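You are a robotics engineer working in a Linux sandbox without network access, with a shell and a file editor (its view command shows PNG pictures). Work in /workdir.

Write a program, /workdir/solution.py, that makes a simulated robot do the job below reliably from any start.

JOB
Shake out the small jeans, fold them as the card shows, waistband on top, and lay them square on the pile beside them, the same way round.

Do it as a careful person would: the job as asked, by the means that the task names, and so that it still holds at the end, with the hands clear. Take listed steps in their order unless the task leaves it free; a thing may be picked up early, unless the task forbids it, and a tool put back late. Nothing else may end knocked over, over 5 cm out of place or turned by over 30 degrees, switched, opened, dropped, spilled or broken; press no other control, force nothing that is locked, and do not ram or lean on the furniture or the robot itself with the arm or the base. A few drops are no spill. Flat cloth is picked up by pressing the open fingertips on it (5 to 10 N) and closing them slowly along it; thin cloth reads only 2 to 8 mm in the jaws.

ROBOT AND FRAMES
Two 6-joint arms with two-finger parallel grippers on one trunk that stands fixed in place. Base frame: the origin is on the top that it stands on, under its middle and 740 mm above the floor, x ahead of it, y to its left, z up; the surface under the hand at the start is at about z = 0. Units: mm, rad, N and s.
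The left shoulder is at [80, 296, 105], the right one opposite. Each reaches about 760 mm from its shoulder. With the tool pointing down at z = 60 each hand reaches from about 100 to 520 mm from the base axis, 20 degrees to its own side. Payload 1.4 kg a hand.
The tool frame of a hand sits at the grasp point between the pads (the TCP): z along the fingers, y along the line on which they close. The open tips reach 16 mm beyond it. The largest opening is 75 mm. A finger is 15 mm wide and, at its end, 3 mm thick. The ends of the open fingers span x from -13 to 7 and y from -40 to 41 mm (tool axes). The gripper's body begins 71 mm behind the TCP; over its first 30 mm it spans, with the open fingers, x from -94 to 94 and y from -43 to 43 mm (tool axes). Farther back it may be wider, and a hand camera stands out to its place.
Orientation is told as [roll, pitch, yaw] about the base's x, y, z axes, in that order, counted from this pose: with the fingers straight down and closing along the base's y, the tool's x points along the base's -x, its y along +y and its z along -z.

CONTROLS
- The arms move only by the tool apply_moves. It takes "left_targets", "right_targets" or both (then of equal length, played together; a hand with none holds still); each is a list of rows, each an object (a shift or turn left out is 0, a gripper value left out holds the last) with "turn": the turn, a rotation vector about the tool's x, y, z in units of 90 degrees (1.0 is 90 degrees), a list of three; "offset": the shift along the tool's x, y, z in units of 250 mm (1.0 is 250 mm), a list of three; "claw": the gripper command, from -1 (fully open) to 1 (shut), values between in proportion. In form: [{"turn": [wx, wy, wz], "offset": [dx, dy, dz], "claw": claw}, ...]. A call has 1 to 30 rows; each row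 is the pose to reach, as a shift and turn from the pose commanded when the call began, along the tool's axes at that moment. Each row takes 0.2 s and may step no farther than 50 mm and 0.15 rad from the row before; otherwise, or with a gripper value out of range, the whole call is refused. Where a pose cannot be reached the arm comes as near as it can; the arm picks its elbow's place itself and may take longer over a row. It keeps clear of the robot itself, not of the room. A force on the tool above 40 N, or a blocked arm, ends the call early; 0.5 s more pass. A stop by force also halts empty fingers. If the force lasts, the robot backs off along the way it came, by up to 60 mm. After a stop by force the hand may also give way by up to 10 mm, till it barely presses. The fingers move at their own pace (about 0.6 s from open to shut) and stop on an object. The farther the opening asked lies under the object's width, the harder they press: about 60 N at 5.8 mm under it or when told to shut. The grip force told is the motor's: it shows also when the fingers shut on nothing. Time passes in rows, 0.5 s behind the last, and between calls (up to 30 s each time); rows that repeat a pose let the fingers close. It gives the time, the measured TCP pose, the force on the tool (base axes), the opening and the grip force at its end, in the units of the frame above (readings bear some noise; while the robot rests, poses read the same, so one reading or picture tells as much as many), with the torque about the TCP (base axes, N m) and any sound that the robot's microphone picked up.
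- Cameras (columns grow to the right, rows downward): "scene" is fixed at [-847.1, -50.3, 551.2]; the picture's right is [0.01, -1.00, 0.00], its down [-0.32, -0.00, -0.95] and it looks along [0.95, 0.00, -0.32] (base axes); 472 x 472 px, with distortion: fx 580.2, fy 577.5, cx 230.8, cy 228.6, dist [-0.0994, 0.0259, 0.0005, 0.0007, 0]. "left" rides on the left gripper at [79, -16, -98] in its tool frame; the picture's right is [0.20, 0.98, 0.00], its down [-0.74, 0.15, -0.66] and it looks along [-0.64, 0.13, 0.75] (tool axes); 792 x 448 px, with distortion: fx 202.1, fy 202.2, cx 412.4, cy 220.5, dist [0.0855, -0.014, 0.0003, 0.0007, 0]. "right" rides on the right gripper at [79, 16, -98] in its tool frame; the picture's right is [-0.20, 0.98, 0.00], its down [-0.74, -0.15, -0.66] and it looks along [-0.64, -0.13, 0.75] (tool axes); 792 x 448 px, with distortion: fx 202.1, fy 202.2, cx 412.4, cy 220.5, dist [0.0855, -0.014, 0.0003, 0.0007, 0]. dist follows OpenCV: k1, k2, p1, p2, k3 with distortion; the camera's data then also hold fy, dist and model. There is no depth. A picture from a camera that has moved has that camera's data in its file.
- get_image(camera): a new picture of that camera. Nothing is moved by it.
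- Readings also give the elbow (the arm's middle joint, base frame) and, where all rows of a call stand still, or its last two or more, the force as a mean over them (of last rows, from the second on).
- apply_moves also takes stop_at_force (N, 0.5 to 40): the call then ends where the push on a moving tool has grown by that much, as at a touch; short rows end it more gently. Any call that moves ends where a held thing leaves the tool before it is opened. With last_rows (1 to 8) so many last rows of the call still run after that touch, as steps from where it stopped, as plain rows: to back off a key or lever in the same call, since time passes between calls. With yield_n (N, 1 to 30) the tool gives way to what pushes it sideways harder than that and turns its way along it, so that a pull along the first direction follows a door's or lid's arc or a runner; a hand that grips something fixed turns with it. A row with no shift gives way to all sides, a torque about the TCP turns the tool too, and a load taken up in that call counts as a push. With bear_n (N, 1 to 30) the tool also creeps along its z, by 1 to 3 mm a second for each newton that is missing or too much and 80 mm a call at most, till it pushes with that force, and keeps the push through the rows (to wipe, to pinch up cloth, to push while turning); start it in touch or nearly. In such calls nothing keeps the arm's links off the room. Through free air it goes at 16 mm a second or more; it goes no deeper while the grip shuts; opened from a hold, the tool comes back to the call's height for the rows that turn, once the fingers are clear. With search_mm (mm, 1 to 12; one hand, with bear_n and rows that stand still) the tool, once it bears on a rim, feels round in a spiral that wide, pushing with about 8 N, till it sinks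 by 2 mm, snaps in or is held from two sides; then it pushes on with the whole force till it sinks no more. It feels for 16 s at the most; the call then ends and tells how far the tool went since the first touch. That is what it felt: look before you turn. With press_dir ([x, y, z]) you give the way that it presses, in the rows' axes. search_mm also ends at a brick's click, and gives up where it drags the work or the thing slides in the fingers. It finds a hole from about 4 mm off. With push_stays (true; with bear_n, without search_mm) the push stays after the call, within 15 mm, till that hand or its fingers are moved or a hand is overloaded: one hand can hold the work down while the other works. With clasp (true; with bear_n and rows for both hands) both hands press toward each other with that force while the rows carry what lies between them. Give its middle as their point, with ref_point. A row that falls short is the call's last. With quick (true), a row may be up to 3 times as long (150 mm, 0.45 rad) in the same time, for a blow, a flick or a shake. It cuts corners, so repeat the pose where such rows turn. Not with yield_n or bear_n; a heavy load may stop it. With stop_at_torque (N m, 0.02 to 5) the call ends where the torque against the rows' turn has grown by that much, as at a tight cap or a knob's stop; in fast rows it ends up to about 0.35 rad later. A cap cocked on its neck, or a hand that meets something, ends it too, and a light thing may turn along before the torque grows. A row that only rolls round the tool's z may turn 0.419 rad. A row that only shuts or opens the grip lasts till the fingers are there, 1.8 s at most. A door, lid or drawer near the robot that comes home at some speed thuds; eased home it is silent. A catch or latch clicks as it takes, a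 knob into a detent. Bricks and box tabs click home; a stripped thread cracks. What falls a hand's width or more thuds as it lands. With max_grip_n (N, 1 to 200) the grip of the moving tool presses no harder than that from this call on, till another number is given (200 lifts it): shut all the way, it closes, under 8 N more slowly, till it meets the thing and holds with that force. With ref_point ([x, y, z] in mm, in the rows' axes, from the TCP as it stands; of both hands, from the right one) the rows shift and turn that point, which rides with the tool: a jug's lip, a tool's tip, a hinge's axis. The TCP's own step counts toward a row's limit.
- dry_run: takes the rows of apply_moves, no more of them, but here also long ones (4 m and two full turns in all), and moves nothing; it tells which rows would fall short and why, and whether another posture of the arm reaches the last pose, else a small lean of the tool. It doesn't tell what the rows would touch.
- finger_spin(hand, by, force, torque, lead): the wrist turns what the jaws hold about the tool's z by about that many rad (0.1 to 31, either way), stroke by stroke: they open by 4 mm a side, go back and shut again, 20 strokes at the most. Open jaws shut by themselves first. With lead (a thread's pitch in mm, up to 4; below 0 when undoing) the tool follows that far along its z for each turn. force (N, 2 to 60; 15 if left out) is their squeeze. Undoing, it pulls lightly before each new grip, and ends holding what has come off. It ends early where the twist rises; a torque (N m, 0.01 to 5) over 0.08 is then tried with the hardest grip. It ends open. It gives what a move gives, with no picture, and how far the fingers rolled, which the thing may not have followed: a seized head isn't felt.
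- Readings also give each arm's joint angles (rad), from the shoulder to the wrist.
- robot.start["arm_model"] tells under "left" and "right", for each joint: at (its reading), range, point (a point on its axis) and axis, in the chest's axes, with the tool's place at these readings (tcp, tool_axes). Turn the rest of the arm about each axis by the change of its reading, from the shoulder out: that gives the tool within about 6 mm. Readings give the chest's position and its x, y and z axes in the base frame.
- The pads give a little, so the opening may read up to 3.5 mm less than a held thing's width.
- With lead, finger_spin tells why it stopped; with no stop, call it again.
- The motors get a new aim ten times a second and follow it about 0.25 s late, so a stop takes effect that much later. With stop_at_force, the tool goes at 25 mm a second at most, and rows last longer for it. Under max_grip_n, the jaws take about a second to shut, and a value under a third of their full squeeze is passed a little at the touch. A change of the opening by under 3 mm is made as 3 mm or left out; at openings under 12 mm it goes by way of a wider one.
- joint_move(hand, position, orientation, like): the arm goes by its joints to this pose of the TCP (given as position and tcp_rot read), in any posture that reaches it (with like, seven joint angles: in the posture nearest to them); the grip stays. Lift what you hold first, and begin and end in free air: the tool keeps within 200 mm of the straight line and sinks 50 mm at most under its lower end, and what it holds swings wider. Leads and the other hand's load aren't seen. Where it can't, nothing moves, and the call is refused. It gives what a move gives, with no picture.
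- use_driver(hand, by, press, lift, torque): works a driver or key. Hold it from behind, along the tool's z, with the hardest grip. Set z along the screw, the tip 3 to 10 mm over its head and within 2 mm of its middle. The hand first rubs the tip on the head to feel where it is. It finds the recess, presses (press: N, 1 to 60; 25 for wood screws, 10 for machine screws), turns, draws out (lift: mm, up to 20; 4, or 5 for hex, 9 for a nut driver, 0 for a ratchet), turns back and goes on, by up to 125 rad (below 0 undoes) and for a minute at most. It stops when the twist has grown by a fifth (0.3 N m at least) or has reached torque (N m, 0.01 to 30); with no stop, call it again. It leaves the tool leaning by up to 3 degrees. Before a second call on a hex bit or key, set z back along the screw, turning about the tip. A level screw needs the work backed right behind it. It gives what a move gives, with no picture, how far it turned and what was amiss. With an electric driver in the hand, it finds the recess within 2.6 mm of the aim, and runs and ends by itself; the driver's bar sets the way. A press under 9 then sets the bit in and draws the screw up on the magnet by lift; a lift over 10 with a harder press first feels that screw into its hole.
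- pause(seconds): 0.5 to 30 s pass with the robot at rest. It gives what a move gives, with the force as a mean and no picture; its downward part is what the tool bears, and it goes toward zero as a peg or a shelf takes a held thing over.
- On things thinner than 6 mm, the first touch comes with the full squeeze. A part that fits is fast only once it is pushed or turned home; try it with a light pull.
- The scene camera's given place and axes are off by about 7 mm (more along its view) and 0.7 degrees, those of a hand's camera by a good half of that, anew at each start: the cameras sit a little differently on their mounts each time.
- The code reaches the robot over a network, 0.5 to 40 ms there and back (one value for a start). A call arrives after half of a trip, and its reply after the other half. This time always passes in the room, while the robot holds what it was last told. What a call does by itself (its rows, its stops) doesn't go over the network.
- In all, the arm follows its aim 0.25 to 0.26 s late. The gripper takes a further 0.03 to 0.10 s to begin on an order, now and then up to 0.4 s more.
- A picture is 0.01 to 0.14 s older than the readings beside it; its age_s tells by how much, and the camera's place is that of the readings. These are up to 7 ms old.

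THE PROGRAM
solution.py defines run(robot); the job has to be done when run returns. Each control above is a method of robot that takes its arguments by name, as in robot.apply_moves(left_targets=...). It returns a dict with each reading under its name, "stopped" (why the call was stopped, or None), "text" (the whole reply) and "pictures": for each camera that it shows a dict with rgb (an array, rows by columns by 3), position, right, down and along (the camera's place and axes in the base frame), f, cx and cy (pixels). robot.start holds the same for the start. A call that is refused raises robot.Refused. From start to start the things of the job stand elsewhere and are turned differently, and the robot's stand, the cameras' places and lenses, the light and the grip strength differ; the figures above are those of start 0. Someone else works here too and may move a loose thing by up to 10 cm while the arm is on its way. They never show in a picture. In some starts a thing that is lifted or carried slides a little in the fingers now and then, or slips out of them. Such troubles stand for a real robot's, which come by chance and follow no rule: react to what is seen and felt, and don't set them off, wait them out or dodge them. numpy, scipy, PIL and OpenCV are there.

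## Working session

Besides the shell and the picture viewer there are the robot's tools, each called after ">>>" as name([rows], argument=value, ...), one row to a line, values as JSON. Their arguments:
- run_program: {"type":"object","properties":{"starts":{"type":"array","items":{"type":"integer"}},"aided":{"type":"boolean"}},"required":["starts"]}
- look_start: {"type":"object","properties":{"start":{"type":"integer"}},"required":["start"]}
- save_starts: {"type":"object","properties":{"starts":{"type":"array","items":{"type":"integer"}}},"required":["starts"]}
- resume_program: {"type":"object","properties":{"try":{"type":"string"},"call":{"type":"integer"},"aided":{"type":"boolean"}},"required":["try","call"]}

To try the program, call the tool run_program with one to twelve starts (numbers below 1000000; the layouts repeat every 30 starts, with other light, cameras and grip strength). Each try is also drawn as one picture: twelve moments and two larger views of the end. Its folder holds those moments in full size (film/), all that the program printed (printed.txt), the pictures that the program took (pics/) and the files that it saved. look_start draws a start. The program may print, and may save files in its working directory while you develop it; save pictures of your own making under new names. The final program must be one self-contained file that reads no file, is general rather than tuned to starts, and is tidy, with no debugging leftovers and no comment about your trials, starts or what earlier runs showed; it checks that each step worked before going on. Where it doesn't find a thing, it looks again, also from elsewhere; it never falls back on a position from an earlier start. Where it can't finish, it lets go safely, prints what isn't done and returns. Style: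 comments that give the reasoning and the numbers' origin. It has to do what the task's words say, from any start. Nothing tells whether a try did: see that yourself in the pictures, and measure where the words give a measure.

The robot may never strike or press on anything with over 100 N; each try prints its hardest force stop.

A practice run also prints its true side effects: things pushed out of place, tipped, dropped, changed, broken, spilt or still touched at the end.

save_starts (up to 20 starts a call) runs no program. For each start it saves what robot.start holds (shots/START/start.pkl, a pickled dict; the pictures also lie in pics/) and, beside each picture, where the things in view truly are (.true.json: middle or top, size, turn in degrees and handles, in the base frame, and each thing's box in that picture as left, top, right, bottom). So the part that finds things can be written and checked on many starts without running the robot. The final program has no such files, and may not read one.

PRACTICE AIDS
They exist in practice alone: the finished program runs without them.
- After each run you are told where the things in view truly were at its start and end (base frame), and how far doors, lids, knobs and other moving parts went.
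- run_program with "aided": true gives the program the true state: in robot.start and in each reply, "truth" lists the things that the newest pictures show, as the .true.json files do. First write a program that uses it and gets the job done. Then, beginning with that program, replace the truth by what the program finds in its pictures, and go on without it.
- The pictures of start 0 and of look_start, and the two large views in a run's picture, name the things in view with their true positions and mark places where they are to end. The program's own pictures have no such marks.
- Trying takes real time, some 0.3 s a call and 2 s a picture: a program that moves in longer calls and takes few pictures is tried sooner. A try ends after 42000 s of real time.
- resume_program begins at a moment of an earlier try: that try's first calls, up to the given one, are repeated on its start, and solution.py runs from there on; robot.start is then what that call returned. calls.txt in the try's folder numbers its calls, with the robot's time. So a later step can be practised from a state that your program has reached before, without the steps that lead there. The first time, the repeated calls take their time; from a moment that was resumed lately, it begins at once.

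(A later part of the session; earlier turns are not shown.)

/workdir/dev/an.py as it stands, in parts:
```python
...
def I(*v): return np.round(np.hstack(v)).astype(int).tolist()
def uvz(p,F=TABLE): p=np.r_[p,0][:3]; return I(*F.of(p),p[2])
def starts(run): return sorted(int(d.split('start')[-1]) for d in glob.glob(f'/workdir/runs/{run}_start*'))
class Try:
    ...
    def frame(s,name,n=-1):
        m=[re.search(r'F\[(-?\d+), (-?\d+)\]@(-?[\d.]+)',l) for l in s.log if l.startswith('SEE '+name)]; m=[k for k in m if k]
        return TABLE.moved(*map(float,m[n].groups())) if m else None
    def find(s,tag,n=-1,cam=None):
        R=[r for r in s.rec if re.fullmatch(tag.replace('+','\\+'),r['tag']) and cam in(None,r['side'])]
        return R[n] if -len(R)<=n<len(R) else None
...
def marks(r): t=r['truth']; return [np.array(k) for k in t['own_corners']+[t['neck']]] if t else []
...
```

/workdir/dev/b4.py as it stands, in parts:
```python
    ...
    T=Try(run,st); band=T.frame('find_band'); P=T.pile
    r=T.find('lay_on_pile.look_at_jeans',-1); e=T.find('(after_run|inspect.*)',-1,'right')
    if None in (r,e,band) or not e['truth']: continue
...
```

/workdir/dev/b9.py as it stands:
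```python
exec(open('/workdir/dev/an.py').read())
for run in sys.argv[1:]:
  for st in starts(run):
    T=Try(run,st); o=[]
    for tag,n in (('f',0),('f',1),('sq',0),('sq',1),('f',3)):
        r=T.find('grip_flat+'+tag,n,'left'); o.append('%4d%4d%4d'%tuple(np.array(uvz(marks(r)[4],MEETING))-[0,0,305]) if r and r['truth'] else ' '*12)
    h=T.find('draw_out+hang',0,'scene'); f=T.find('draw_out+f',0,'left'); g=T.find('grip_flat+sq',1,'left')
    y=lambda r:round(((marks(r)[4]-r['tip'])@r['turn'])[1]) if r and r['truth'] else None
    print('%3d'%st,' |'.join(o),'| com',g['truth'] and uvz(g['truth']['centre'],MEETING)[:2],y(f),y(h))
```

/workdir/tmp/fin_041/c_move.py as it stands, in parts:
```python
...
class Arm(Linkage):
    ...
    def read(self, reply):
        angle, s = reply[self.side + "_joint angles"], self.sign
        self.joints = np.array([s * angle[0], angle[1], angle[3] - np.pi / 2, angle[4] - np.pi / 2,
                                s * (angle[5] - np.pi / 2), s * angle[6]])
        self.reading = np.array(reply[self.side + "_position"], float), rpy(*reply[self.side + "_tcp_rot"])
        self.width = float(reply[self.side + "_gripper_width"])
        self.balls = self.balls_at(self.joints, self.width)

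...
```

View /workdir/tmp/a.png

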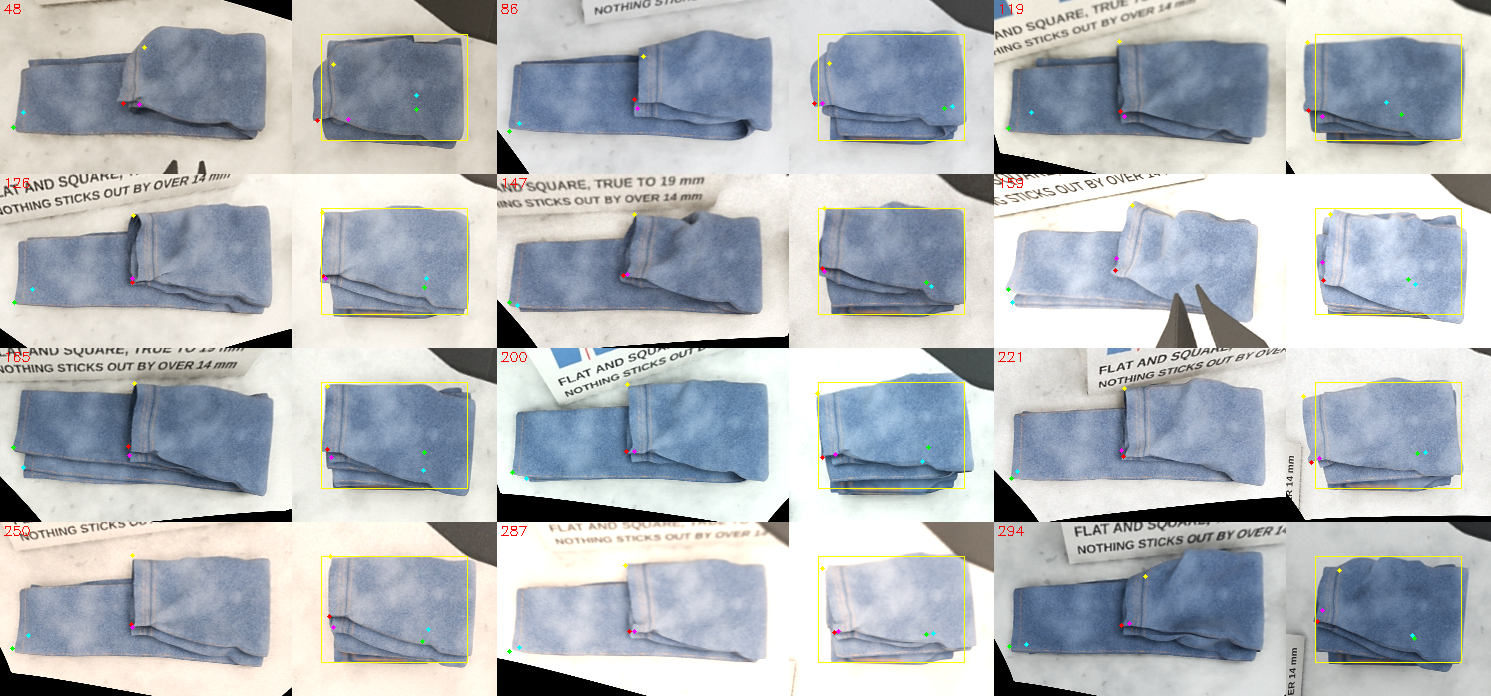

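```bash
cd /workdir; python dev/b9.py 039 040 041; cat dev/b7.py dev/b8.py; cat dev/tail.py
```

```text
 32   78 -23 -64 | 104  -6  17 | 106  -4  16 | 107  -3  16 |  94  63 -25 | com [17, -8] 79 80
 83   73 -42 -64 | 110 -11   9 | 109 -11   9 | 109  -8   8 |  97  59 -33 | com [15, -11] 65 69
105   82   4 -58 | 105   0  25 | 105   2  26 | 105   2  26 |   4 -52 -20 | com [27, 3] -32 -33
153   58 -44 -67 | 102  -4   7 | 102  -3   6 | 103  -1   6 |  54  73 -70 | com [7, -6] 81 82
174   68 -32 -71 | 106  -5   5 | 106  -5   5 | 107  -3   4 |  71  72 -63 | com [17, -6] 85 84
# b7.py RUN/start...: join, hand-over and hang
exec(open('/workdir/dev/an.py').read())
ims=[]; W=220
for a in sys.argv[1:]:
    T=Try(*a.split('/')); band=MEETING
    R=lambda tag,n:cv2.convertScaleAbs(cv2.imread(T.find(tag,n,'right')['file'])[::-1,::-1][:,150:598],alpha=1.5)
    r=T.find('spread',-1,'left'); ims.append((zoom(T.pic(r),marks(r)[4],(330,330),W/330),a))
    ims.append((R('join_corners',-1),'over'))
    r=T.find('join_corners+f',-1,'left'); ims.append((zoom(T.pic(r),r['tip']-20*UP,(220,220),1),'joined'))
    ims.append((R('grip_flat+sq',0),'open')); ims.append((R('grip_flat+sq',1),'shut'))
    r=T.find('grip_flat+f',3,'left'); ims.append((zoom(T.pic(r),band.at(30,0,230),(240,240),W/240,1.6),'L'))
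    r=T.find('draw_out+hang',0,'scene'); ims.append((zoom(T.pic(r),r['tip']-320*UP+TABLE.at(40,0),(680,680),W/680),'hang'))
sheet([(cv2.resize(i,(W,W)),t) for i,t in ims],7)
# b8.py RUN/start...: drag end and fold-back from the left camera
exec(open('/workdir/dev/an.py').read())
ims=[]
for a in sys.argv[1:]:
    T=Try(*a.split('/')); legs=T.frame('find_legs')
    for tag,n in (('draw_out',-1),('fold_waist_back+f',0),('fold_waist_back+f',1),('fold_waist_back+free',0)):
        r=T.find(tag,n,'left'); ims.append((zoom(T.pic(r),legs.at(270,60,60),(380,290),1),a+' '+tag[-6:]))
        print(a,tag[-6:],'tip',uvz(r['tip'],legs),[uvz(k,legs) for k in marks(r)[2:]])
sheet(ims,4)


# ================================================================== development only
import os, sys, time, pickle, traceback
T0=time.time(); LOG=open('log.txt','w'); REC=[]; ARMS={}; STATE={'t':0,'cpu':time.process_time()}
START=int(os.getcwd().split('start')[-1].split('_')[0]); N=START//30%12
def log(*a): print(*a,file=LOG,flush=True)
STEPS='survey peel take_corner spread join_corners halve hoist grip_flat draw_out fold_waist_back lay_on_pile smooth_down slide inspect after_run give_up run'.split()
def where():
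    f=sys._getframe(1); names=[]
    while f:
        names.append(f.f_code.co_name); f=f.f_back
    k=min(names.index(s) for s in STEPS if s in names)
    sub=[n for n in names[:k] if n in('shake','stroke','let_go','touch_down','pinch','look_at_jeans','look_at_pile','sighted','look_for')]
    return names[k]+('.'+sub[-1 if 'look' in sub[0] else 0] if sub else '')
def I(*v): return np.round(np.hstack(v)).astype(int).tolist()
def uvz(p,F=TABLE): p=np.r_[p,0][:3]; return I(*F.of(p),p[2])
def show(v):
    if isinstance(v,Frame): return 'F%s@%.0f'%(uvz(v.origin)[:2],np.degrees(v.angle-TABLE.angle))
    if isinstance(v,np.ndarray): return str(uvz(v)) if v.shape==(3,) else 'pts%d'%(len(v)*4)
    if isinstance(v,tuple): return '('+' '.join(map(show,v))+')'
    return '%.3g'%v if isinstance(v,(float,int,np.number)) else str(v) if v is None else type(v).__name__
def dump():
    pickle.dump((REC,{s:(a.bias,a.shift,a.mount) for s,a in ARMS.items()}),open('rec.pkl','wb'))
class Spy:
    def __init__(s,robot): s.r=robot; s.start=robot.start; s.Refused=robot.Refused
    def apply_moves(s,**k):
        cpu=time.process_time()-STATE['cpu']; r=s.r.apply_moves(**k); STATE.update(last=r,cpu=time.process_time(),used=cpu); return r
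    def get_image(s,camera,extra=''):
        r=s.r.get_image(camera=camera); T=r.get('truth') or []; t=([t for t in T if t['name']=='small jeans'] or [None])[0]; R=ARMS['right']; tag=where()+extra
        REC.append(dict(r['pictures'][camera],rgb=None,side=camera,joints=ARMS[camera].joints if camera in ARMS else None,tag=tag,truth=t,pile=[k for k in T if k['name'].startswith('folded')],tip=R.tip,width=R.width,turn=R.pose_at(R.joints)[1]))
        log('PIC',len(REC)-1,tag,camera,'tip',uvz(R.tip),'w',R.width,*([[uvz(k) for k in t['own_corners']+[t['neck']]],'top',t['top_z']] if t else [])); dump()
        return r
def snap(extra,*cams):
    for c in cams or ('left',): ARMS['right'].robot.get_image(c,'+'+extra)
def wrap(owner,name,after):
    f=owner[name] if isinstance(owner,dict) else getattr(owner,name)
    def g(*a,**k):
        r=f(*a,**k); v=after(r,*a,**k); return r if v is None else v[0]
    owner.__setitem__(name,g) if isinstance(owner,dict) else setattr(owner,name,g)
G=globals()
wrap(Arm,'__init__',lambda r,a,*_:ARMS.__setitem__(a.side,a))
_send=Arm.send
def send(a,rows,quick):
    try: return _send(a,rows,quick)
    finally:
        L=STATE['last']; log('  move',where(),a.side[0],len(rows),'t',L['t'],'cpu %.1f'%STATE['used'],'wall',round(time.time()-T0),'tip',uvz(a.tip),'err',I(np.array(uvz(a.tip))-uvz(a.tip_at(rows[-1,:6]))),'F',I(L[a.side+'_force']),'w',a.width,L['stopped'] or '',*[l for l in L['text'].split('\n') if 'reach' in l or 'sound' in l or 'heard' in l])
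Arm.send=send
def planned(way,arm,knots,start=None):
    q=np.array([l[-1] for l in way]); R=arm.pose_at(q)[1]
    log('  plan',where(),'gap',I(arm.room.clearance(arm,np.vstack(way),12.).min()),'tip',I(length(arm.tip_at(q)-[k.tip for k in knots])),'turn',['/'.join(map(str,I(np.degrees(np.arccos(np.clip((r*k.turn).sum(0),-1,1)))))) for r,k in zip(R,knots)])
wrap(G,'plan',planned)
for n in 'find_card find_pile pile_top heap_axes find_corner opening_angle changed free_corner find_legs lane_in outermost find_band'.split()+G.get('MORE',[]):
    if n in G: wrap(G,n,lambda r,*a,n=n,**k:log('SEE',n,show(r)))
wrap(G,'calibrate',lambda r,a,*_:log('CAL',a.side,r is not None,np.degrees(a.bias).round(1),a.shift.round(1)))
wrap(G,'stroke',lambda r,a,q,w,f:(log('HELD',where(),a.width),snap('shut','right'))[2:] or None)
wrap(G,'shake',lambda r,a:snap('hang','left','scene'))
wrap(Arm,'follow',lambda r,a,*_,**k:snap('f') if a.side=='right' else None)
wrap(G,'let_go',lambda r,*a:snap('free'))
_run=run
def run(robot):
    try:
        _run(Spy(robot))
        if 'after_run' in G: after_run()
    except Exception:
        log(traceback.format_exc()); print('crash',traceback.format_exc().split('\n')[-2])
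    dump()Traceback (most recent call last):
  File "/workdir/dev/b9.py", line 9, in <module>
    print('%3d'%st,' |'.join(o),'| com',g['truth'] and uvz(g['truth']['centre'],MEETING)[:2],y(f),y(h))
                                        ~^^^^^^^^^
TypeError: 'NoneType' object is not subscriptable
```

```bash
cd /workdir; cat > dev/c1.py <<'E'
# neck through the fold-back: hang (tool frame), drag end, fold f0, f1, free; and band length at the end
exec(open('/workdir/dev/an.py').read())
for run in sys.argv[1:]:
  for st in starts(run):
    T=Try(run,st); legs=T.frame('find_legs'); o=[]
    e=T.find('lay_on_pile.look_at_jeans',0)
    if e is None: continue
    for tag,n,c in (('grip_flat+sq',1,'left'),('grip_flat+f',3,'left'),('draw_out+hang',-1,'scene'),('draw_out',-1,'left'),('fold_waist_back+f',0,'left'),('fold_waist_back+f',1,'left')):
        r=T.find(tag,n,c); o.append('%4d%4d%4d'%tuple((marks(r)[4]-r['tip'])@r['turn']) if r and r['truth'] else ' '*12)
    m=[np.array(uvz(k,legs)) for k in marks(e)]; d=m[4]-(m[2]+m[3])/2
    print(run,'%3d'%st,' |'.join(o),'| end',I(d), 'BAD' if d[1]<85 else '')
E
python dev/c1.py 039 040 041 042 | sort -t'|' -k3.5,3.9n; python dev/b8.py 042/48 042/86 042/294 042/200
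```

```text
041  48  -36 -30  69 |  -2 -66 -15 |   2 -41 -29 |   0 -66 -16 | -43  56  52 | -52 -19  75 | end [-5, 107, 0] 
041 119  -66 -28  56 |  16 -41 -59 |   7 -37 -60 |  14 -55 -48 | -21  77 -17 | -34   7  36 | end [23, 54, -9] BAD
041 221  -40 -26  74 |   9 -54 -30 |   8 -35 -42 |   5 -68 -12 | -41  57  51 | -43 -20  76 | end [-10, 115, -14] 
041 165  -19 -26  50 |   5 -47  -9 |  -2 -29 -20 |   1 -53  -7 | -25  67  31 | -17   1  53 | end [14, 88, -18] 
041 294  -52 -24  66 |  26 -34 -52 |  23 -19 -44 |  28 -44 -41 |   7 -61   7 | -45 -12  75 | end [-6, 105, -2] 
040 126  -24 -23  55 |  20 -29 -30 |  13 -14 -33 |  16 -45 -22 | -29  48  37 | -32 -15  60 | end [2, 98, 0] 
042 159  -20 -44  47 | -11  11  70 | -17  28  71 | -16   7  69 | -17  24  66 | -26 -22  69 | end [27, 96, 6] 
039 341  -18 -24  65 | -21  22  63 | -32  35  53 | -25 -15  68 | -30  27  60 | -26 -22  67 | end [-5, 98, -18] 
040 223   -7 -38  42 |  -5  31  53 | -11  37  49 |  -3  21  61 |  -9  32  54 | -15 -21  62 | end [18, 104, 4] 
040  61  -12 -23  70 | -16  30  63 | -25  47  58 | -17   7  71 | -25  38  56 | -21 -17  70 | end [4, 110, -10] 
042 147  -17 -25  34 | -19   4  62 | -33  50  61 | -25   0  65 | -25  34  57 | -24 -19  65 | end [14, 98, 0] 
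042 287  -36 -23  57 | -36  42  44 | -43  51  30 | -36  37  48 | -36  38  44 | -40 -11  61 | end [-11, 106, -4] 
041  86   -6 -30  71 | -12  48  60 | -22  63  45 |  -5  33  69 | -11  48  59 | -12 -26  77 | end [5, 108, -1] 
040 159  -19 -29  69 | -15  58  42 | -24  64  47 | -20  46  55 | -23  50  52 | -29 -15  71 | end [4, 112, -20] 
042 250  -13 -34  65 | -13  47  54 | -22  65  49 | -19  40  60 | -23  47  52 | -21 -24  73 | end [2, 114, -6] 
039 210  -18 -32  72 | -13  40  61 | -22  66  48 | -21  38  59 | -22  43  54 | -23 -18  73 | end [4, 110, -7] 
041 330  -25 -30  64 | -21  46  49 | -33  66  35 | -23  51  42 | -31  54  39 | -31 -23  67 | end [-2, 102, -5] 
039  83  -17 -37  71 | -15  39  65 | -28  68  50 | -22  30  64 | -26  44  55 | -21 -29  70 | end [-1, 109, 0] 
040  34  -22 -30  75 | -30  54  59 | -42  68  51 | -27  -9  75 | -41  50  54 | -34 -20  76 | end [-8, 111, -16] 
041 200   -5 -26  72 |  -7  51  48 | -12  68  34 |  -5  52  43 | -13  52  51 |  -3 -17  66 | end [20, 103, -12] 
042 221  -31 -28  66 | -18  41  57 | -20  68  35 | -13  50  45 | -25  51  47 | -34 -16  70 | end [2, 104, 0] 
042 126  -16 -29  43 | -18  60  41 | -23  69  41 | -14  53  45 | -27  50  47 | -31 -25  64 | end [1, 104, 6] 
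040 250    1 -33  71 |  -4  54  50 | -14  70  38 |  -7  41  60 | -11  50  51 |  -8 -28  72 | end [4, 107, -2] 
039 352  -18 -37  67 |  -7  51  44 | -20  71  38 | -15  47  47 | -18  49  50 | -24 -23  72 | end [10, 104, 1] 
040 287  -33 -22  51 | -21  68  10 | -32  71   7 | -26  67  17 | -32  59  30 | -46 -16  58 | end [-8, 100, -3] 
040 316  -37 -27  68 | -18  65  29 | -29  71  28 | -16  63  25 | -28  55  40 | -41  -6  71 | end [0, 99, 0] 
041 312  -14 -24  73 | -15  62  36 | -28  71  29 | -20  55  44 | -23  52  41 | -21 -17  70 | end [4, 110, -8] 
040  97  -17 -35  72 | -13  57  46 | -22  72  40 | -17  48  54 | -22  51  51 | -27 -22  75 | end [0, 112, -8] 
042 119  -34 -26  70 | -24  67  36 | -38  74  28 | -26  55  49 | -35  53  50 | -41 -15  72 | end [-5, 116, -6] 
039 282  -26 -25  71 |  -9  61  43 | -21  75  27 |  -8  57  40 | -17  53  46 | -28 -17  73 | end [11, 109, -2] 
042 165  -16 -39  53 |  -9  48  56 | -28  75  31 | -12  31  63 | -15  48  57 | -20 -29  71 | end [8, 109, 2] 
041 381  -20 -36  61 | -13  66  35 | -23  76  33 | -17  55  50 | -24  51  53 | -30 -19  72 | end [10, 110, -4] 
040 188  -21 -24  73 | -21  65  45 | -34  78  35 | -23  57  52 | -28  52  50 | -30 -15  73 | end [0, 114, -13] 
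039  32  -27 -32  73 | -23  39  65 | -29  79  20 | -23  65  31 | -30  61  39 | -33 -16  76 | end [-3, 111, -7] 
039 153  -26 -29  68 | -14  77  20 | -28  82  23 | -19  66  40 | -27  64  44 | -38 -12  77 | end [-6, 113, -10] 
040  85  -26 -28  77 | -20  64  48 | -31  82  24 | -19  65  39 | -28  62  42 | -32  -9  75 | end [2, 108, -12] 
041 147  -15 -22  74 | -16  65  48 | -30  82  36 | -14  57  50 | -23  51  54 | -25 -30  72 | end [5, 114, 12] 
041 259  -19 -29  75 | -16  61  51 | -27  82  31 | -22  53  53 | -25  55  51 | -30 -15  76 | end [3, 108, -4] 
042  48  -30 -35  64 | -10  61  40 | -16  82  29 | -13  64  37 | -22  66  45 | -12  -2  61 | end [20, 92, -19] 
040 358  -14 -32  67 | -13  70  38 | -24  84  39 | -18  57  49 | -25  56  50 | -32 -18  73 | end [2, 111, -2] 
042 200  -24 -33  73 | -11  69  34 | -18  84  31 | -12  65  37 | -21  64  41 | -29 -16  77 | end [-4, 108, -5] 
039 174  -21 -31  71 | -13  70  37 | -24  85  37 | -17  62  43 | -23  60  52 | -31 -17  77 | end [6, 112, -10] 
039 229  -28 -29  71 | -11  77  19 | -31  85  33 | -23  66  41 | -29  61  44 | -40 -12  74 | end [-4, 114, -13] 
039 261  -26 -36  67 |  -9  78  27 | -21  87  23 |  -5  73  28 | -21  65  49 | -29  -4  69 | end [-3, 102, -20] 
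042  86  -22 -22  75 | -11  83  17 | -17  87  -2 |  -2  79  20 | -15  77  38 | -12   5  47 | end [12, 76, -18] BAD
042 294  -26 -32  76 | -10  72  36 | -28  94  -2 | -10  77  13 | -24  73  32 |  -6   7  47 | end [32, 76, -18] BAD
042/48 aw_out tip [397, 137, 196] [[382, 101, 262], [359, 99, 249], [324, 159, 198]]
042/48 back+f tip [279, 121, 94] [[215, 87, 118], [216, 82, 92], [229, 141, 29]]
042/48 back+f tip [237, 89, 34] [[171, 56, 53], [200, 45, 19], [208, 139, 9]]
042/48 k+free tip [259, 24, 137] [[175, 48, 43], [200, 46, 13], [208, 139, 9]]
042/86 aw_out tip [411, 143, 191] [[389, 127, 242], [384, 117, 235], [340, 180, 175]]
042/86 back+f tip [278, 121, 94] [[224, 96, 111], [232, 83, 108], [233, 130, 19]]
042/86 back+f tip [238, 90, 35] [[185, 65, 49], [196, 49, 46], [212, 123, 9]]
042/86 k+free tip [256, 27, 140] [[197, 55, 37], [202, 41, 18], [211, 124, 10]]
042/294 aw_out tip [405, 101, 190] [[371, 72, 253], [369, 83, 238], [334, 138, 181]]
042/294 back+f tip [277, 124, 97] [[217, 83, 122], [227, 91, 110], [228, 128, 29]]
042/294 back+f tip [237, 91, 35] [[176, 52, 55], [191, 55, 41], [219, 126, 7]]
042/294 k+free tip [254, 25, 136] [[181, 49, 34], [194, 52, 17], [219, 127, 8]]
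042/200 aw_out tip [377, 153, 201] [[372, 119, 260], [365, 123, 247], [301, 156, 197]]
042/200 back+f tip [277, 122, 95] [[223, 87, 120], [232, 93, 107], [230, 137, 32]]
042/200 back+f tip [237, 90, 31] [[182, 56, 54], [194, 60, 42], [187, 155, 12]]
042/200 k+free tip [259, 27, 140] [[184, 48, 23], [197, 48, 11], [186, 156, 12]]
```

View /workdir/tmp/a.png

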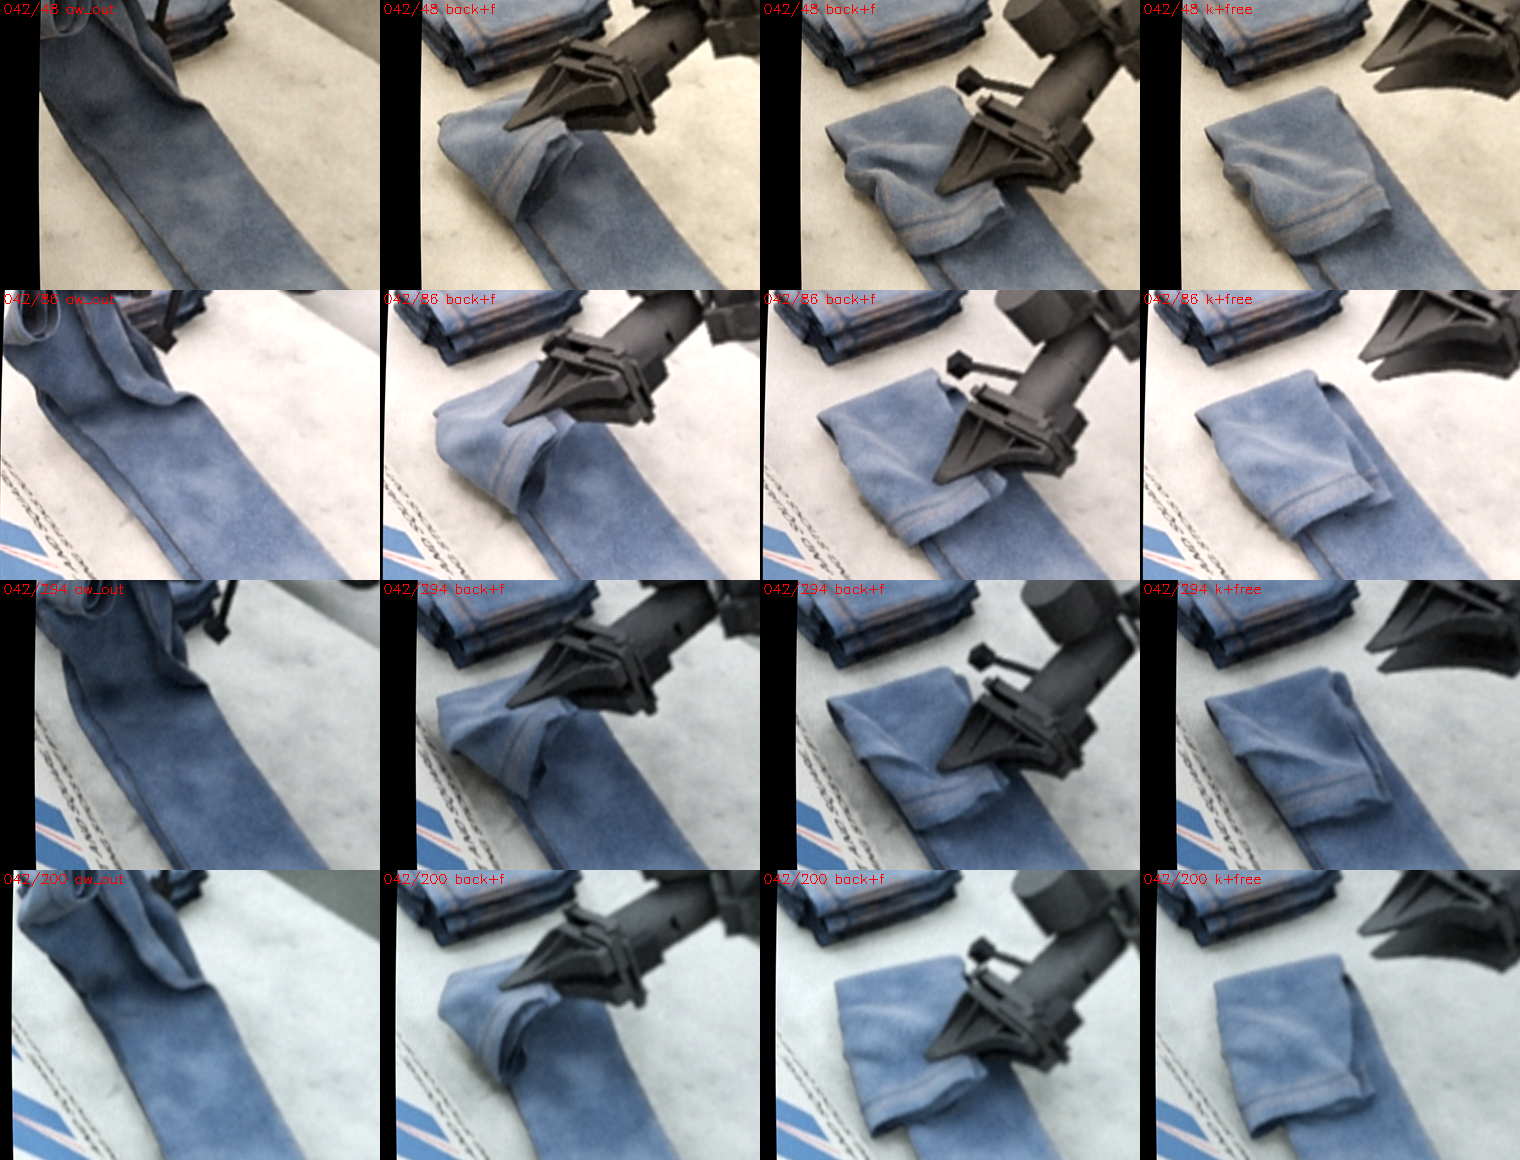

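```bash
cd /workdir; cat fin/a_arms.py fin/b_plan.py fin/c_move.py
```

```text
"""Shake out the small jeans, fold them leg on leg and in three, and lay them on their pile.

The right hand does the work and the left hand's camera watches. Gravity does the smoothing:
  1. Look round, calibrate both hands on the table's mottling, find the card, the pile and the heap.
  2. Turn back the leg that covers the waistband, take the band's corner, hang the jeans and shake them.
  3. Lay them so that the band's other corner lies free, bring the held one onto it, and grip both.
  4. Hang them again, now leg on leg, draw them out on the table and lay the waist back over the legs.
  5. Pinch the band and the legs under it, lift, and lay the packet on the pile; the hems fold under.
Lengths are in mm, forces in N, and angles in rad unless a name or comment says degrees.
"""
import re
from collections import namedtuple

import cv2
import numpy as np
from scipy import ndimage
from scipy.linalg import block_diag
from scipy.optimize import least_squares
from scipy.spatial.transform import Rotation


class Trouble(Exception):
    """A step can't go on."""


# ------------------------------------------------------------------ geometry
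UP = np.array([0.0, 0.0, 1.0])
TOOL_DOWN = np.diag([-1.0, 1.0, -1.0])
HALF_TURN = np.diag([-1.0, -1.0, 1.0])      # the jaws grip the same when rolled by half a turn


def turn_about(axis, angle):
    """Rotation matrices about a base axis (0, 1, 2) for an array of angles."""
    angle = np.asarray(angle, float)
    i, j = (axis + 1) % 3, (axis + 2) % 3
    R = np.zeros(angle.shape + (3, 3))
    R[..., axis, axis] = 1.0
    R[..., i, i] = R[..., j, j] = np.cos(angle)
    R[..., j, i] = np.sin(angle)
    R[..., i, j] = -R[..., j, i]
    return R


def rpy(roll, pitch, yaw):
    return turn_about(2, yaw) @ turn_about(1, pitch) @ turn_about(0, roll) @ TOOL_DOWN


def rotvec(R):
    return Rotation.from_matrix(R).as_rotvec()


def rotmat(v):
    return Rotation.from_rotvec(v).as_matrix()


def length(v):
    return np.linalg.norm(v, axis=-1)


def bearing(v):
    return float(np.arctan2(v[1], v[0]))


class Frame:
    """Level axes with their origin on the table: x along a bearing, y to its left. Its methods take degrees."""

    def __init__(self, origin, angle):
        self.origin, self.angle = np.array([origin[0], origin[1], 0.0]), angle
        self.x, self.y, _ = turn_about(2, angle).T

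    def at(self, x, y, z=0.0):
        return self.origin + np.stack(np.broadcast_arrays(x, y, z), -1) @ np.array([self.x, self.y, UP])

    def of(self, points):
        offset = np.asarray(points)[..., :2] - self.origin[:2]
        return offset @ self.x[:2], offset @ self.y[:2]

    def moved(self, x, y, turn=0.0):
        return Frame(self.at(x, y), self.angle + np.radians(turn))

    def area(self, xs, ys, z):
        """Nine points that span a level rectangle."""
        return self.at(*np.meshgrid(np.linspace(*xs, 3), np.linspace(*ys, 3)), z).reshape(-1, 3)

    def closing(self, along, tilt=0.0):
        """The tool's turn when it closes along this bearing, the fingers tilted from straight down towards it."""
        return rpy(np.radians(tilt), 0.0, self.angle + np.radians(along - 90))

    def pointing(self, towards, rise, roll=0.0):
        """The tool's turn when it points along this bearing and rises from level; unrolled, its camera is below."""
        return rpy(0.0, -np.radians(90 + rise), self.angle + np.radians(towards)) @ turn_about(2, np.radians(roll))


# The robot is bolted on askew: the table runs 45 degrees to its right, and y points at the wall behind it.
TABLE = Frame((0.0, 0.0), -np.pi / 4)

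# ------------------------------------------------------------------ the arms' geometry
# Lengths are read off robot.start["arm_model"]. Joint angles are counted here from the posture "upper arm
# upright, tool straight down", with the same signs for both arms: turn, shoulder, elbow, pitch, side, roll.
SHOULDER_OUT, SHOULDER_UP, UPPER_ARM, WRIST_DROP = 20.0, 105.0, 264.0, 74.0
FOREARM = np.array([245.0, 0.0, 60.0])
WRIST_TO_TCP = np.array([44.0, 0.0, 166.3])
TIP, FULL_OPEN = 16.0, 75.0         # the fingertips lie TIP beyond the TCP
# The joints' ranges, less 0.06 rad, and less what would stretch the elbow or bring two wrist axes into line.
Q_LOW = np.array([-2.5, -1.47, -1.0, -3.04, -1.3, -2.0])
Q_HIGH = np.array([2.5, 2.0, 1.42, -0.09, 1.3, 2.0])


def wrist_angles(q):
    """The hand's pitch and its two other wrist angles."""
    return np.stack([q[..., 1] + q[..., 2] + q[..., 3], q[..., 4], q[..., 5]], -1)


class Linkage:
    """Where the parts of one arm are at given joint angles; all methods take arrays of postures."""

    def __init__(self, side):
        self.side, self.sign = side, 1.0 if side == "right" else -1.0
        self.base = np.array([60.0, -300.0 * self.sign, 0.0])
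        # What the motors' readings miss, found by calibrate(): an angle for each joint, a shift of the
        # whole arm, and how the camera sits off its told place (three shifts, three turns).
        self.bias, self.shift, self.mount = np.zeros(6), np.zeros(3), np.zeros(6)

    def chain(self, q):
        """Shoulder, elbow, knuckle and wrist points, the wrist link's axes, and the tool's pose."""
        q = np.asarray(q, float) + self.bias
        Ra = turn_about(2, q[..., 0])
        shoulder = self.base + self.shift + Ra @ np.array([SHOULDER_OUT, 0, SHOULDER_UP])
        elbow = shoulder + Ra @ turn_about(1, q[..., 1]) @ (UPPER_ARM * UP)
        knuckle = elbow + Ra @ turn_about(1, q[..., 1] + q[..., 2]) @ FOREARM
        Rw = Ra @ turn_about(1, q[..., 1] + q[..., 2] + q[..., 3])
        wrist = knuckle - Rw @ (WRIST_DROP * UP)
        R = Rw @ turn_about(0, -q[..., 4]) @ turn_about(2, -q[..., 5]) @ TOOL_DOWN
        return shoulder, elbow, knuckle, wrist, Rw, wrist + R @ WRIST_TO_TCP, R

    def pose_at(self, q):
        return self.chain(q)[5:]

    def reading_at(self, q):
        """The tool's pose as the robot itself reckons it."""
        p, R = self.pose_at(q - self.bias)
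        return p - self.shift, R

    def tip_at(self, q):
        p, R = self.pose_at(q)
        return p + TIP * R[..., 2]

    def camera_on(self, p, R):
        """Place and axes (rows: right, down, along) of the hand's camera, from the mount's nominal figures."""
        s = self.sign
        axes = np.array([[-0.202 * s, 0.979, 0.0], [-0.738, -0.152 * s, -0.657], [-0.644, -0.133 * s, 0.754]])
        return p + R @ np.array([79.0, 16.0 * s, -98.0]), axes @ np.swapaxes(R, -1, -2)

    def reach(self, tip, wrist):
        """Joint angles that put the fingertips at a place, given the wrist angles."""
        wrist = wrist + wrist_angles(self.bias)
        Rw = turn_about(1, wrist[..., 0])
        R = Rw @ turn_about(0, -wrist[..., 1]) @ turn_about(2, -wrist[..., 2]) @ TOOL_DOWN
        hand = R @ (WRIST_TO_TCP + TIP * UP) - Rw @ (WRIST_DROP * UP)
        t = tip - self.base - self.shift
        ahead = np.sqrt(np.maximum(t[..., 0] ** 2 + t[..., 1] ** 2 - hand[..., 1] ** 2, 1.0))
        turn = np.arctan2(t[..., 1], t[..., 0]) - np.arctan2(hand[..., 1], ahead)
        r, z = ahead - hand[..., 0] - SHOULDER_OUT, t[..., 2] - hand[..., 2] - SHOULDER_UP
        a, b, d = UPPER_ARM, length(FOREARM), np.hypot(r, z)
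        shoulder = np.arctan2(r, z) - np.arccos(np.clip((a * a + d * d - b * b) / (2 * a * d), -1, 1))
        elbow = np.arctan2(FOREARM[2], FOREARM[0]) + np.arcsin(np.clip((a * a + b * b - d * d) / (2 * a * b), -1, 1))
        pitch = wrist[..., 0] - shoulder - elbow
        return np.stack([turn, shoulder, elbow, pitch, wrist[..., 1], wrist[..., 2]], -1) - self.bias

    def shifted(self, q, by):
        return np.clip(self.reach(self.tip_at(q) + by, wrist_angles(q)), Q_LOW, Q_HIGH)

    def balls_at(self, q, opening=FULL_OPEN):
        """The arm as balls (centres, radii): 0-3 fingers, 4-10 gripper, 11-12 camera, 13-15 wrist, then links."""
        shoulder, elbow, knuckle, wrist, Rw, p, R = self.chain(q)
        h, s = opening / 2, self.sign
        hand = np.array([[-3, h + 2, 10, 6], [-3, -h - 2, 10, 6], [-10, h + 7, -25, 15], [-10, -h - 7, -25, 15],
                         [-18, h + 11, -62, 20], [-18, -h - 11, -62, 20], [-68, h + 11, -66, 17],
                         [-68, -h - 11, -66, 17], [-44, 30, -88, 34], [-44, -30, -88, 34], [-44, 0, -130, 33],
                         [88, 16 * s, -104, 22], [30, 10 * s, -115, 14]])
        heel = elbow + turn_about(2, q[..., 0]) @ turn_about(1, q[..., 1] + q[..., 2]) @ (FOREARM * UP)
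        links = [wrist, wrist + Rw @ np.array([52.0, 0, 0]), knuckle]
        links += [knuckle + (heel - knuckle) * k for k in (0.25, 0.5, 0.75, 1.0)]
        links += [elbow + (shoulder - elbow) * k for k in (0.0, 0.25, 0.5, 0.75, 1.0)]
        links.append(np.broadcast_to(self.base + 40 * UP, shoulder.shape))
        centres = np.concatenate([p[..., None, :] + hand[:, :3] @ np.swapaxes(R, -1, -2), np.stack(links, -2)], -2)
        return centres, np.r_[hand[:, 3], 36, 40, 42, 32, 32, 34, 42, 48, 38, 33, 33, 44, 40]


# ------------------------------------------------------------------ keeping clear
# The robot's own mast and bases, the wall and the card's shape, as the pictures show them.
MAST_FOOT, MAST_AXIS = 52.0, np.array([-0.34, 0.0, 0.94])       # radius of its foot; it leans back
BASE_BOX = np.array([45.0, 110.0, 85.0])                        # half extents of the space round an arm's base
LINK_MARGIN = np.r_[np.zeros(16), np.full(10, 35.0)]            # the robot keeps links this much farther apart
WALL = 480.0
CARD_HALF, CARD_DEPTH, CARD_TOP, CARD_LEAN = 210.0, 195.0, 265.0, np.radians(32)
FOLDED_LENGTH, FOLDED_WIDTH = 230.0, 160.0                      # as printed on the card

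Card = namedtuple("Card", "foot half")                          # foot: x along its lower edge, from the middle
Pile = namedtuple("Pile", "middle length width top")            # middle: x towards the waistbands


class Room:
    """What the arms must keep off."""

    def __init__(self):
        # Until the card is found, all the back of the table counts as taken.
        self.card, self.pile = Card(TABLE.moved(380, 160), 340.0), None

    def card_gap(self, p):
        (x, y), z = self.card.foot.of(p), p[..., 2]
        face = np.max([z * np.sin(CARD_LEAN) - y * np.cos(CARD_LEAN), y - CARD_DEPTH, z - CARD_TOP], 0)
        return np.hypot(np.maximum(face, 0), np.maximum(abs(x) - self.card.half, 0))

    def pile_gap(self, p):
        x, y = self.pile.middle.of(p)
        outside = np.stack([abs(x) - self.pile.length / 2, abs(y) - self.pile.width / 2, p[..., 2] - self.pile.top], -1)
        return length(np.maximum(outside, 0))

    def clearance(self, arm, q, opening, floor=None):
        """Least gap round an arm. Without a floor to stay above, the fingers may meet the table and the pile."""
        balls, radii = arm.balls_at(q, opening)

        def apart(part, centres, sizes):
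            far = length(balls[..., part, None, :] - centres[..., None, :, :])
            return (far - sizes).min(-1) - radii[part]

        first = 4 if floor is None else 0
        free, outer, hand = slice(first, 16), slice(first, 20), slice(0, 13)
        on_mast = 40 * UP + np.maximum(balls @ MAST_AXIS - 40, 0)[..., None] * MAST_AXIS
        outward = turn_about(2, q[..., 0])[..., 0]
        others, sizes = arm.other.balls
        gaps = [balls[..., free, 2] - radii[free] - (floor or 0.0),
                self.card_gap(balls) - radii - 12,                                  # its place is known to about 10 mm
                WALL - TABLE.of(balls)[1] - radii,
                # The robot judges by its readings, which may be 15 mm off the true place.
                length(balls - on_mast) - np.where(balls[..., 2] < 90 + radii, MAST_FOOT, 28) - radii - 18,
                length(np.maximum(abs(balls[..., hand, :] - arm.base) - BASE_BOX, 0)) - radii[hand],
                apart(hand, balls[..., 20:, :], radii[20:]),                        # hand and upper arm
                apart(slice(11, 12), balls[..., 16:19, :], radii[16:19]),           # camera and forearm
                apart(outer, others, sizes + LINK_MARGIN) - LINK_MARGIN[outer] - 8,
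                # With the wrist near the axis of the arm's base, a small step of the tool would swing the whole arm.
                ((balls[..., 13, :] - arm.base) * outward).sum(-1, keepdims=True) - 75]
        if self.pile is not None:
            gaps.append(self.pile_gap(balls[..., free, :]) - radii[free] - 15)
        return np.concatenate(gaps, -1).min(-1)


# ------------------------------------------------------------------ planning
WRIST_GRID = np.stack(np.meshgrid(np.arange(-2.6, 0.9, 0.22), np.linspace(-1.25, 1.25, 11),
                                  np.linspace(-1.95, 1.95, 17), indexing="ij"), -1)

# A point of a path. The wrist often can't give the turn that is wanted, so weights say how much each of the
# tool's three axes matters there, and slack how far the fingertips may stray.
Knot = namedtuple("Knot", "tip turn weights slack")


def steer(arm, knots, start=None):
    """Joint angles that take the fingertips through knots that lie close together.

    Dynamic programming over a grid of wrist angles finds the best way roughly; least squares then make it
    smooth and exact. Without a start, the arm may begin in any posture.
    """
    n = len(knots)
    tips, turns, slack = (np.array([getattr(k, part) for k in knots], float) for part in ("tip", "turn", "slack"))
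    weights = np.array([np.broadcast_to(k.weights, 3) for k in knots], float)

    def misfit(q, i, most=np.inf):
        p, R = arm.pose_at(q)
        gap = arm.room.clearance(arm, q, 12.0)
        askew = (R - turns[i]) * np.sqrt(np.minimum(weights[i], most))[..., None, :]
        crowded = np.stack([np.maximum(25 - gap, 0) / 30, np.maximum(7 - gap, 0) / 1.5], -1)    # 25 is good, 7 a must
        return np.concatenate([(p + TIP * R[..., 2] - tips[i]) / slack[i][..., None],
                               askew.reshape(q.shape[:-1] + (9,)), crowded], -1)

    total, back = 0.0 if start is None else 4 * ((WRIST_GRID - wrist_angles(start)) ** 2).sum(-1), []
    for i in range(n):
        back.append([])
        for axis in range(3 if i else 0):
            moves = np.stack([ndimage.shift(total, np.eye(3)[axis] * d, order=0, cval=1e9) + 0.2 * d * d
                              for d in range(-2, 3)])
            back[i].append(moves.argmin(0) - 2)
            total = moves.min(0)
        q = arm.reach(tips[i], WRIST_GRID)
        beyond = np.maximum(np.maximum(Q_LOW - q, q - Q_HIGH), 0).sum(-1)
        near, cost = beyond < 0.4, 400 + 400 * beyond
        cost[near] = np.minimum((misfit(q[near], i, 12.0)[:, 3:] ** 2).sum(-1), 300) + 100 * beyond[near]
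        total = total + cost
    cell, wrist = list(np.unravel_index(total.argmin(), total.shape)), []
    for steps in back[::-1]:
        wrist.insert(0, WRIST_GRID[tuple(cell)])
        for axis in reversed(range(len(steps))):
            cell[axis] -= steps[axis][tuple(cell)]
    rough = np.clip(arm.reach(tips, np.array(wrist)), Q_LOW + 1e-3, Q_HIGH - 1e-3)

    every = np.arange(n)
    links = 1.5 * np.kron(np.eye(n) - np.eye(n, k=-1), np.eye(6))[6 * (start is None):]
    anchor = np.zeros(len(links))
    if start is not None:
        anchor[:6] = 1.5 * start

    def jacobian(x):
        r = misfit(x.reshape(n, 6) + 1e-4 * np.eye(7, 6)[:, None], every)
        return np.vstack([block_diag(*np.moveaxis((r[:6] - r[6]) / 1e-4, 0, -1)), links])

    fit = least_squares(lambda x: np.r_[misfit(x.reshape(n, 6), every).ravel(), links @ x - anchor], rough.ravel(),
                        jacobian, bounds=(np.tile(Q_LOW, n), np.tile(Q_HIGH, n)), max_nfev=25, ftol=3e-3)
    return fit.x.reshape(n, 6)


def filled(knots):
    """For each knot, the points that lead up to it from the one before, 45 mm or 0.4 rad apart."""
    legs = [knots[:1]]
    for a, b in zip(knots, knots[1:]):
        turn = rotvec(a.turn.T @ b.turn)
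        n = max(1, round(max(length(b.tip - a.tip) / 45, length(turn) / 0.4)))
        legs.append([Knot(a.tip + (b.tip - a.tip) * k, a.turn @ rotmat(turn * k),
                          np.power(a.weights, 1 - k) * np.power(b.weights, k), a.slack + (b.slack - a.slack) * k)
                     for k in np.arange(1, n + 1) / n])
    return legs


def plan(arm, knots, start=None):
    """A way through knots: for each of them a leg, the postures that lead up to it."""
    legs = filled(knots)
    q = steer(arm, sum(legs, []), start)
    if arm.room.clearance(arm, q, 12.0).min() < -3:
        raise Trouble("there is no room for the arm")
    return np.split(q, np.cumsum([len(leg) for leg in legs])[:-1])


def free_way(arm, start, goal, floor):
    """Postures through which an arm gets from one posture to another in free air."""
    def gap(q):
        return arm.room.clearance(arm, q, FULL_OPEN, floor)

    def free(a, b):
        # 14 mm all round; where an end of the way has less, the arm must draw away from there.
        k = np.linspace(0, 1, 20)[:, None]
        q = a[..., None, :] * (1 - k) + b[..., None, :] * k
        need = np.min([gap(end) - 0.5 + 25 * abs(q - end).max(-1) for end in (start, goal)], 0)
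        return (gap(q) > np.minimum(need, 14.0)).all(-1)

    if free(start, goal):
        return [goal]
    rng = np.random.default_rng(0)
    for spread in (0.25, 0.4, 0.6, 0.6, 0.9, 0.9):
        via = np.clip(start + (goal - start) * rng.random((200, 1)) + rng.normal(0, spread, (200, 6)), Q_LOW, Q_HIGH)
        via = via[free(start, via)]
        via = via[free(via, goal)]
        if len(via):
            far = abs(via - start).max(1) + abs(via - goal).max(1) + 0.2 * abs(via - (start + goal) / 2).sum(1)
            return [via[far.argmin()], goal]
    raise Trouble("the %s arm has no free way" % arm.side)


# ------------------------------------------------------------------ moving
ROW_MM, ROW_RAD = 49.0, 0.147       # just under the longest row allowed
PEEK = 14.0                         # an opening at which the fingers hide little of the hand's picture
STIFFNESS = np.array([80e3, 80e3, 80e3, 10e3, 10e3, 10e3])      # of the soft joints, N mm per rad of lag


class Arm(Linkage):
    """One arm of the robot. It is commanded by joint angles, so that every row is within reach."""

    def __init__(self, robot, room, side):
        super().__init__(side)
        self.robot, self.room, self.other = robot, room, None
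        self.read(robot.start)
        self.aim, self.opening = self.joints, FULL_OPEN
        self.sent = self.reading            # the pose that the next rows count from
        self.cast = None                    # how blue the camera shows the bare table
        self.first_picture = dict(robot.start["pictures"][side], side=side, joints=self.joints)

    def read(self, reply):
        angle, s = reply[self.side + "_joint angles"], self.sign
        self.joints = np.array([s * angle[0], angle[1], angle[3] - np.pi / 2, angle[4] - np.pi / 2,
                                s * (angle[5] - np.pi / 2), s * angle[6]])
        self.reading = np.array(reply[self.side + "_position"], float), rpy(*reply[self.side + "_tcp_rot"])
        self.width = float(reply[self.side + "_gripper_width"])
        self.balls = self.balls_at(self.joints, self.width)

    @property
    def tip(self):
        return self.tip_at(self.joints)

    @property
    def here(self):
        """The knot at which a way from the present aim begins."""
        return Knot(self.tip_at(self.aim), self.pose_at(self.aim)[1], 2, 5)

    def plan(self, knots):
        return plan(self, [self.here] + knots, start=self.aim)[1:]

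    def row_sizes(self, q, mm=ROW_MM, rad=ROW_RAD):
        """How many rows each step of a joint path is worth."""
        p, R = self.reading_at(q)
        turns = rotvec(np.swapaxes(R[:-1], 1, 2) @ R[1:])
        return np.maximum(length(np.diff(p, axis=0)) / mm, length(turns) / rad)

    def paced(self, postures, mm=45.0):
        """Even rows from the present aim through these postures."""
        q = np.vstack([self.aim, *postures])
        fine = np.vstack([q[:1]] + [np.linspace(a, b, 21)[1:] for a, b in zip(q, q[1:])])
        gone = np.r_[0, self.row_sizes(fine, mm, 0.94 * ROW_RAD).cumsum()]
        marks = np.linspace(0, gone[-1], max(int(np.ceil(gone[-1])), 1) + 1)[1:]
        return list(np.stack([np.interp(marks, gone, joint) for joint in fine.T], -1))

    def play(self, goals, quick=False):
        """Go through postures, or pairs of a posture and an opening, a row each; steps too long are split."""
        rows = [np.r_[self.aim, self.opening]]
        for goal in goals:
            goal = np.r_[goal] if isinstance(goal, tuple) else np.r_[goal, rows[-1][6]]
            before = np.r_[rows[-1][:6], goal[6]]
            size = 8 * self.row_sizes(np.linspace(before[:6], goal[:6], 9)).max() / (3 if quick else 1)
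            rows += list(np.linspace(before, goal, max(int(np.ceil(size)), 1) + 1)[1:])
        rows = np.array(rows[1:])
        while len(rows):        # a call takes 30 rows, and its turns are ambiguous from half a turn on
            turned = length(rotvec(self.sent[1].T @ self.reading_at(rows[:30, :6])[1]))
            n = np.argmax(np.r_[turned > 2.7, True])
            done = self.send(rows[:n], quick)
            rows = rows[done:]
            if done < n:
                return self.play([(row[:6], row[6]) for row in rows], quick)

    def send(self, rows, quick):
        """One call. Returns how many of its rows were done."""
        p0, R0 = self.sent
        targets = [{"offset": (R0.T @ (p - p0) / 250).tolist(), "turn": (rotvec(R0.T @ R) / (np.pi / 2)).tolist(),
                    "claw": float(np.clip(1 - 2 * opening / FULL_OPEN, -1, 1))}
                   for p, R, opening in zip(*self.reading_at(rows[:, :6]), rows[:, 6])]
        reply = self.robot.apply_moves(**{self.side + "_targets": targets}, **({"quick": True} if quick else {}))
        self.read(reply)
        # A row that the robot cuts short ends the call; the rest can follow if the hand is still near its way.
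        early = re.search(r"row (\d+)", reply["stopped"] or reply["text"].partition("out of reach")[2])
        done = int(early[1]) if early else len(rows)
        self.aim, self.opening = rows[done - 1, :6], rows[done - 1, 6]
        self.sent = self.reading_at(self.aim)
        fault = reply["stopped"] or (early and length(self.tip - self.tip_at(self.aim)) > 70 and "out of reach")
        if not fault:
            return done
        self.aim, self.sent = self.joints, self.reading
        if "held thing left" in fault:      # also said of cloth that merely gives way; the jaws' width will tell
            return done - 1
        raise Trouble("the %s arm was stopped (%s)" % (self.side, fault))

    def follow(self, legs, mm=45.0, trim=(0.0, 0.0)):
        """Go along the legs of a way at so many mm a row. The trim (see settle) changes evenly on the way."""
        q = np.vstack(legs)
        self.play(self.paced([q + np.linspace(trim[0] + np.zeros(6), trim[1], len(q) + 1)[1:]], mm))

    def way_to(self, goal, opening, floor=85.0):
        """Rows of a free way to a posture, with the fingers over floor (the heap is 75 mm high)."""
        return [(q, opening) for q in self.paced(free_way(self, self.aim, np.asarray(goal, float), floor))]

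    def go(self, goal):
        if not np.allclose(self.aim, goal):
            self.play(self.way_to(goal, PEEK))

    def squeeze(self, opening):
        """Work the jaws alone; such a row lasts till the fingers are there."""
        self.play([(self.aim, opening)])

    def settle(self, tries=2):
        """The soft joints rest off their aim: aim beyond till they read what was asked. Returns that trim."""
        wanted = self.aim
        for _ in range(tries):
            if length(self.tip - self.tip_at(wanted)) > 2.0:
                self.play([self.aim + 0.85 * (wanted - self.joints)] * 2)
        return self.aim - wanted

    def pressing(self, q, force):
        """The aim at which a hand that rests in this posture pushes down with this force."""
        levers = (self.tip_at(q + 1e-4 * np.eye(6)) - self.tip_at(q))[:, 2] / 1e-4
        return np.clip(q - force * levers / STIFFNESS, Q_LOW - 0.04, Q_HIGH + 0.04)

    def picture(self):
        """A new picture, with the camera's pose corrected by what is known of the arm's bias."""
        pic = dict(self.robot.get_image(camera=self.side)["pictures"][self.side], side=self.side, joints=self.joints)
        return dict(corrected(self, pic, 0.0, 0.0, self.mount), cast=self.cast)
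```

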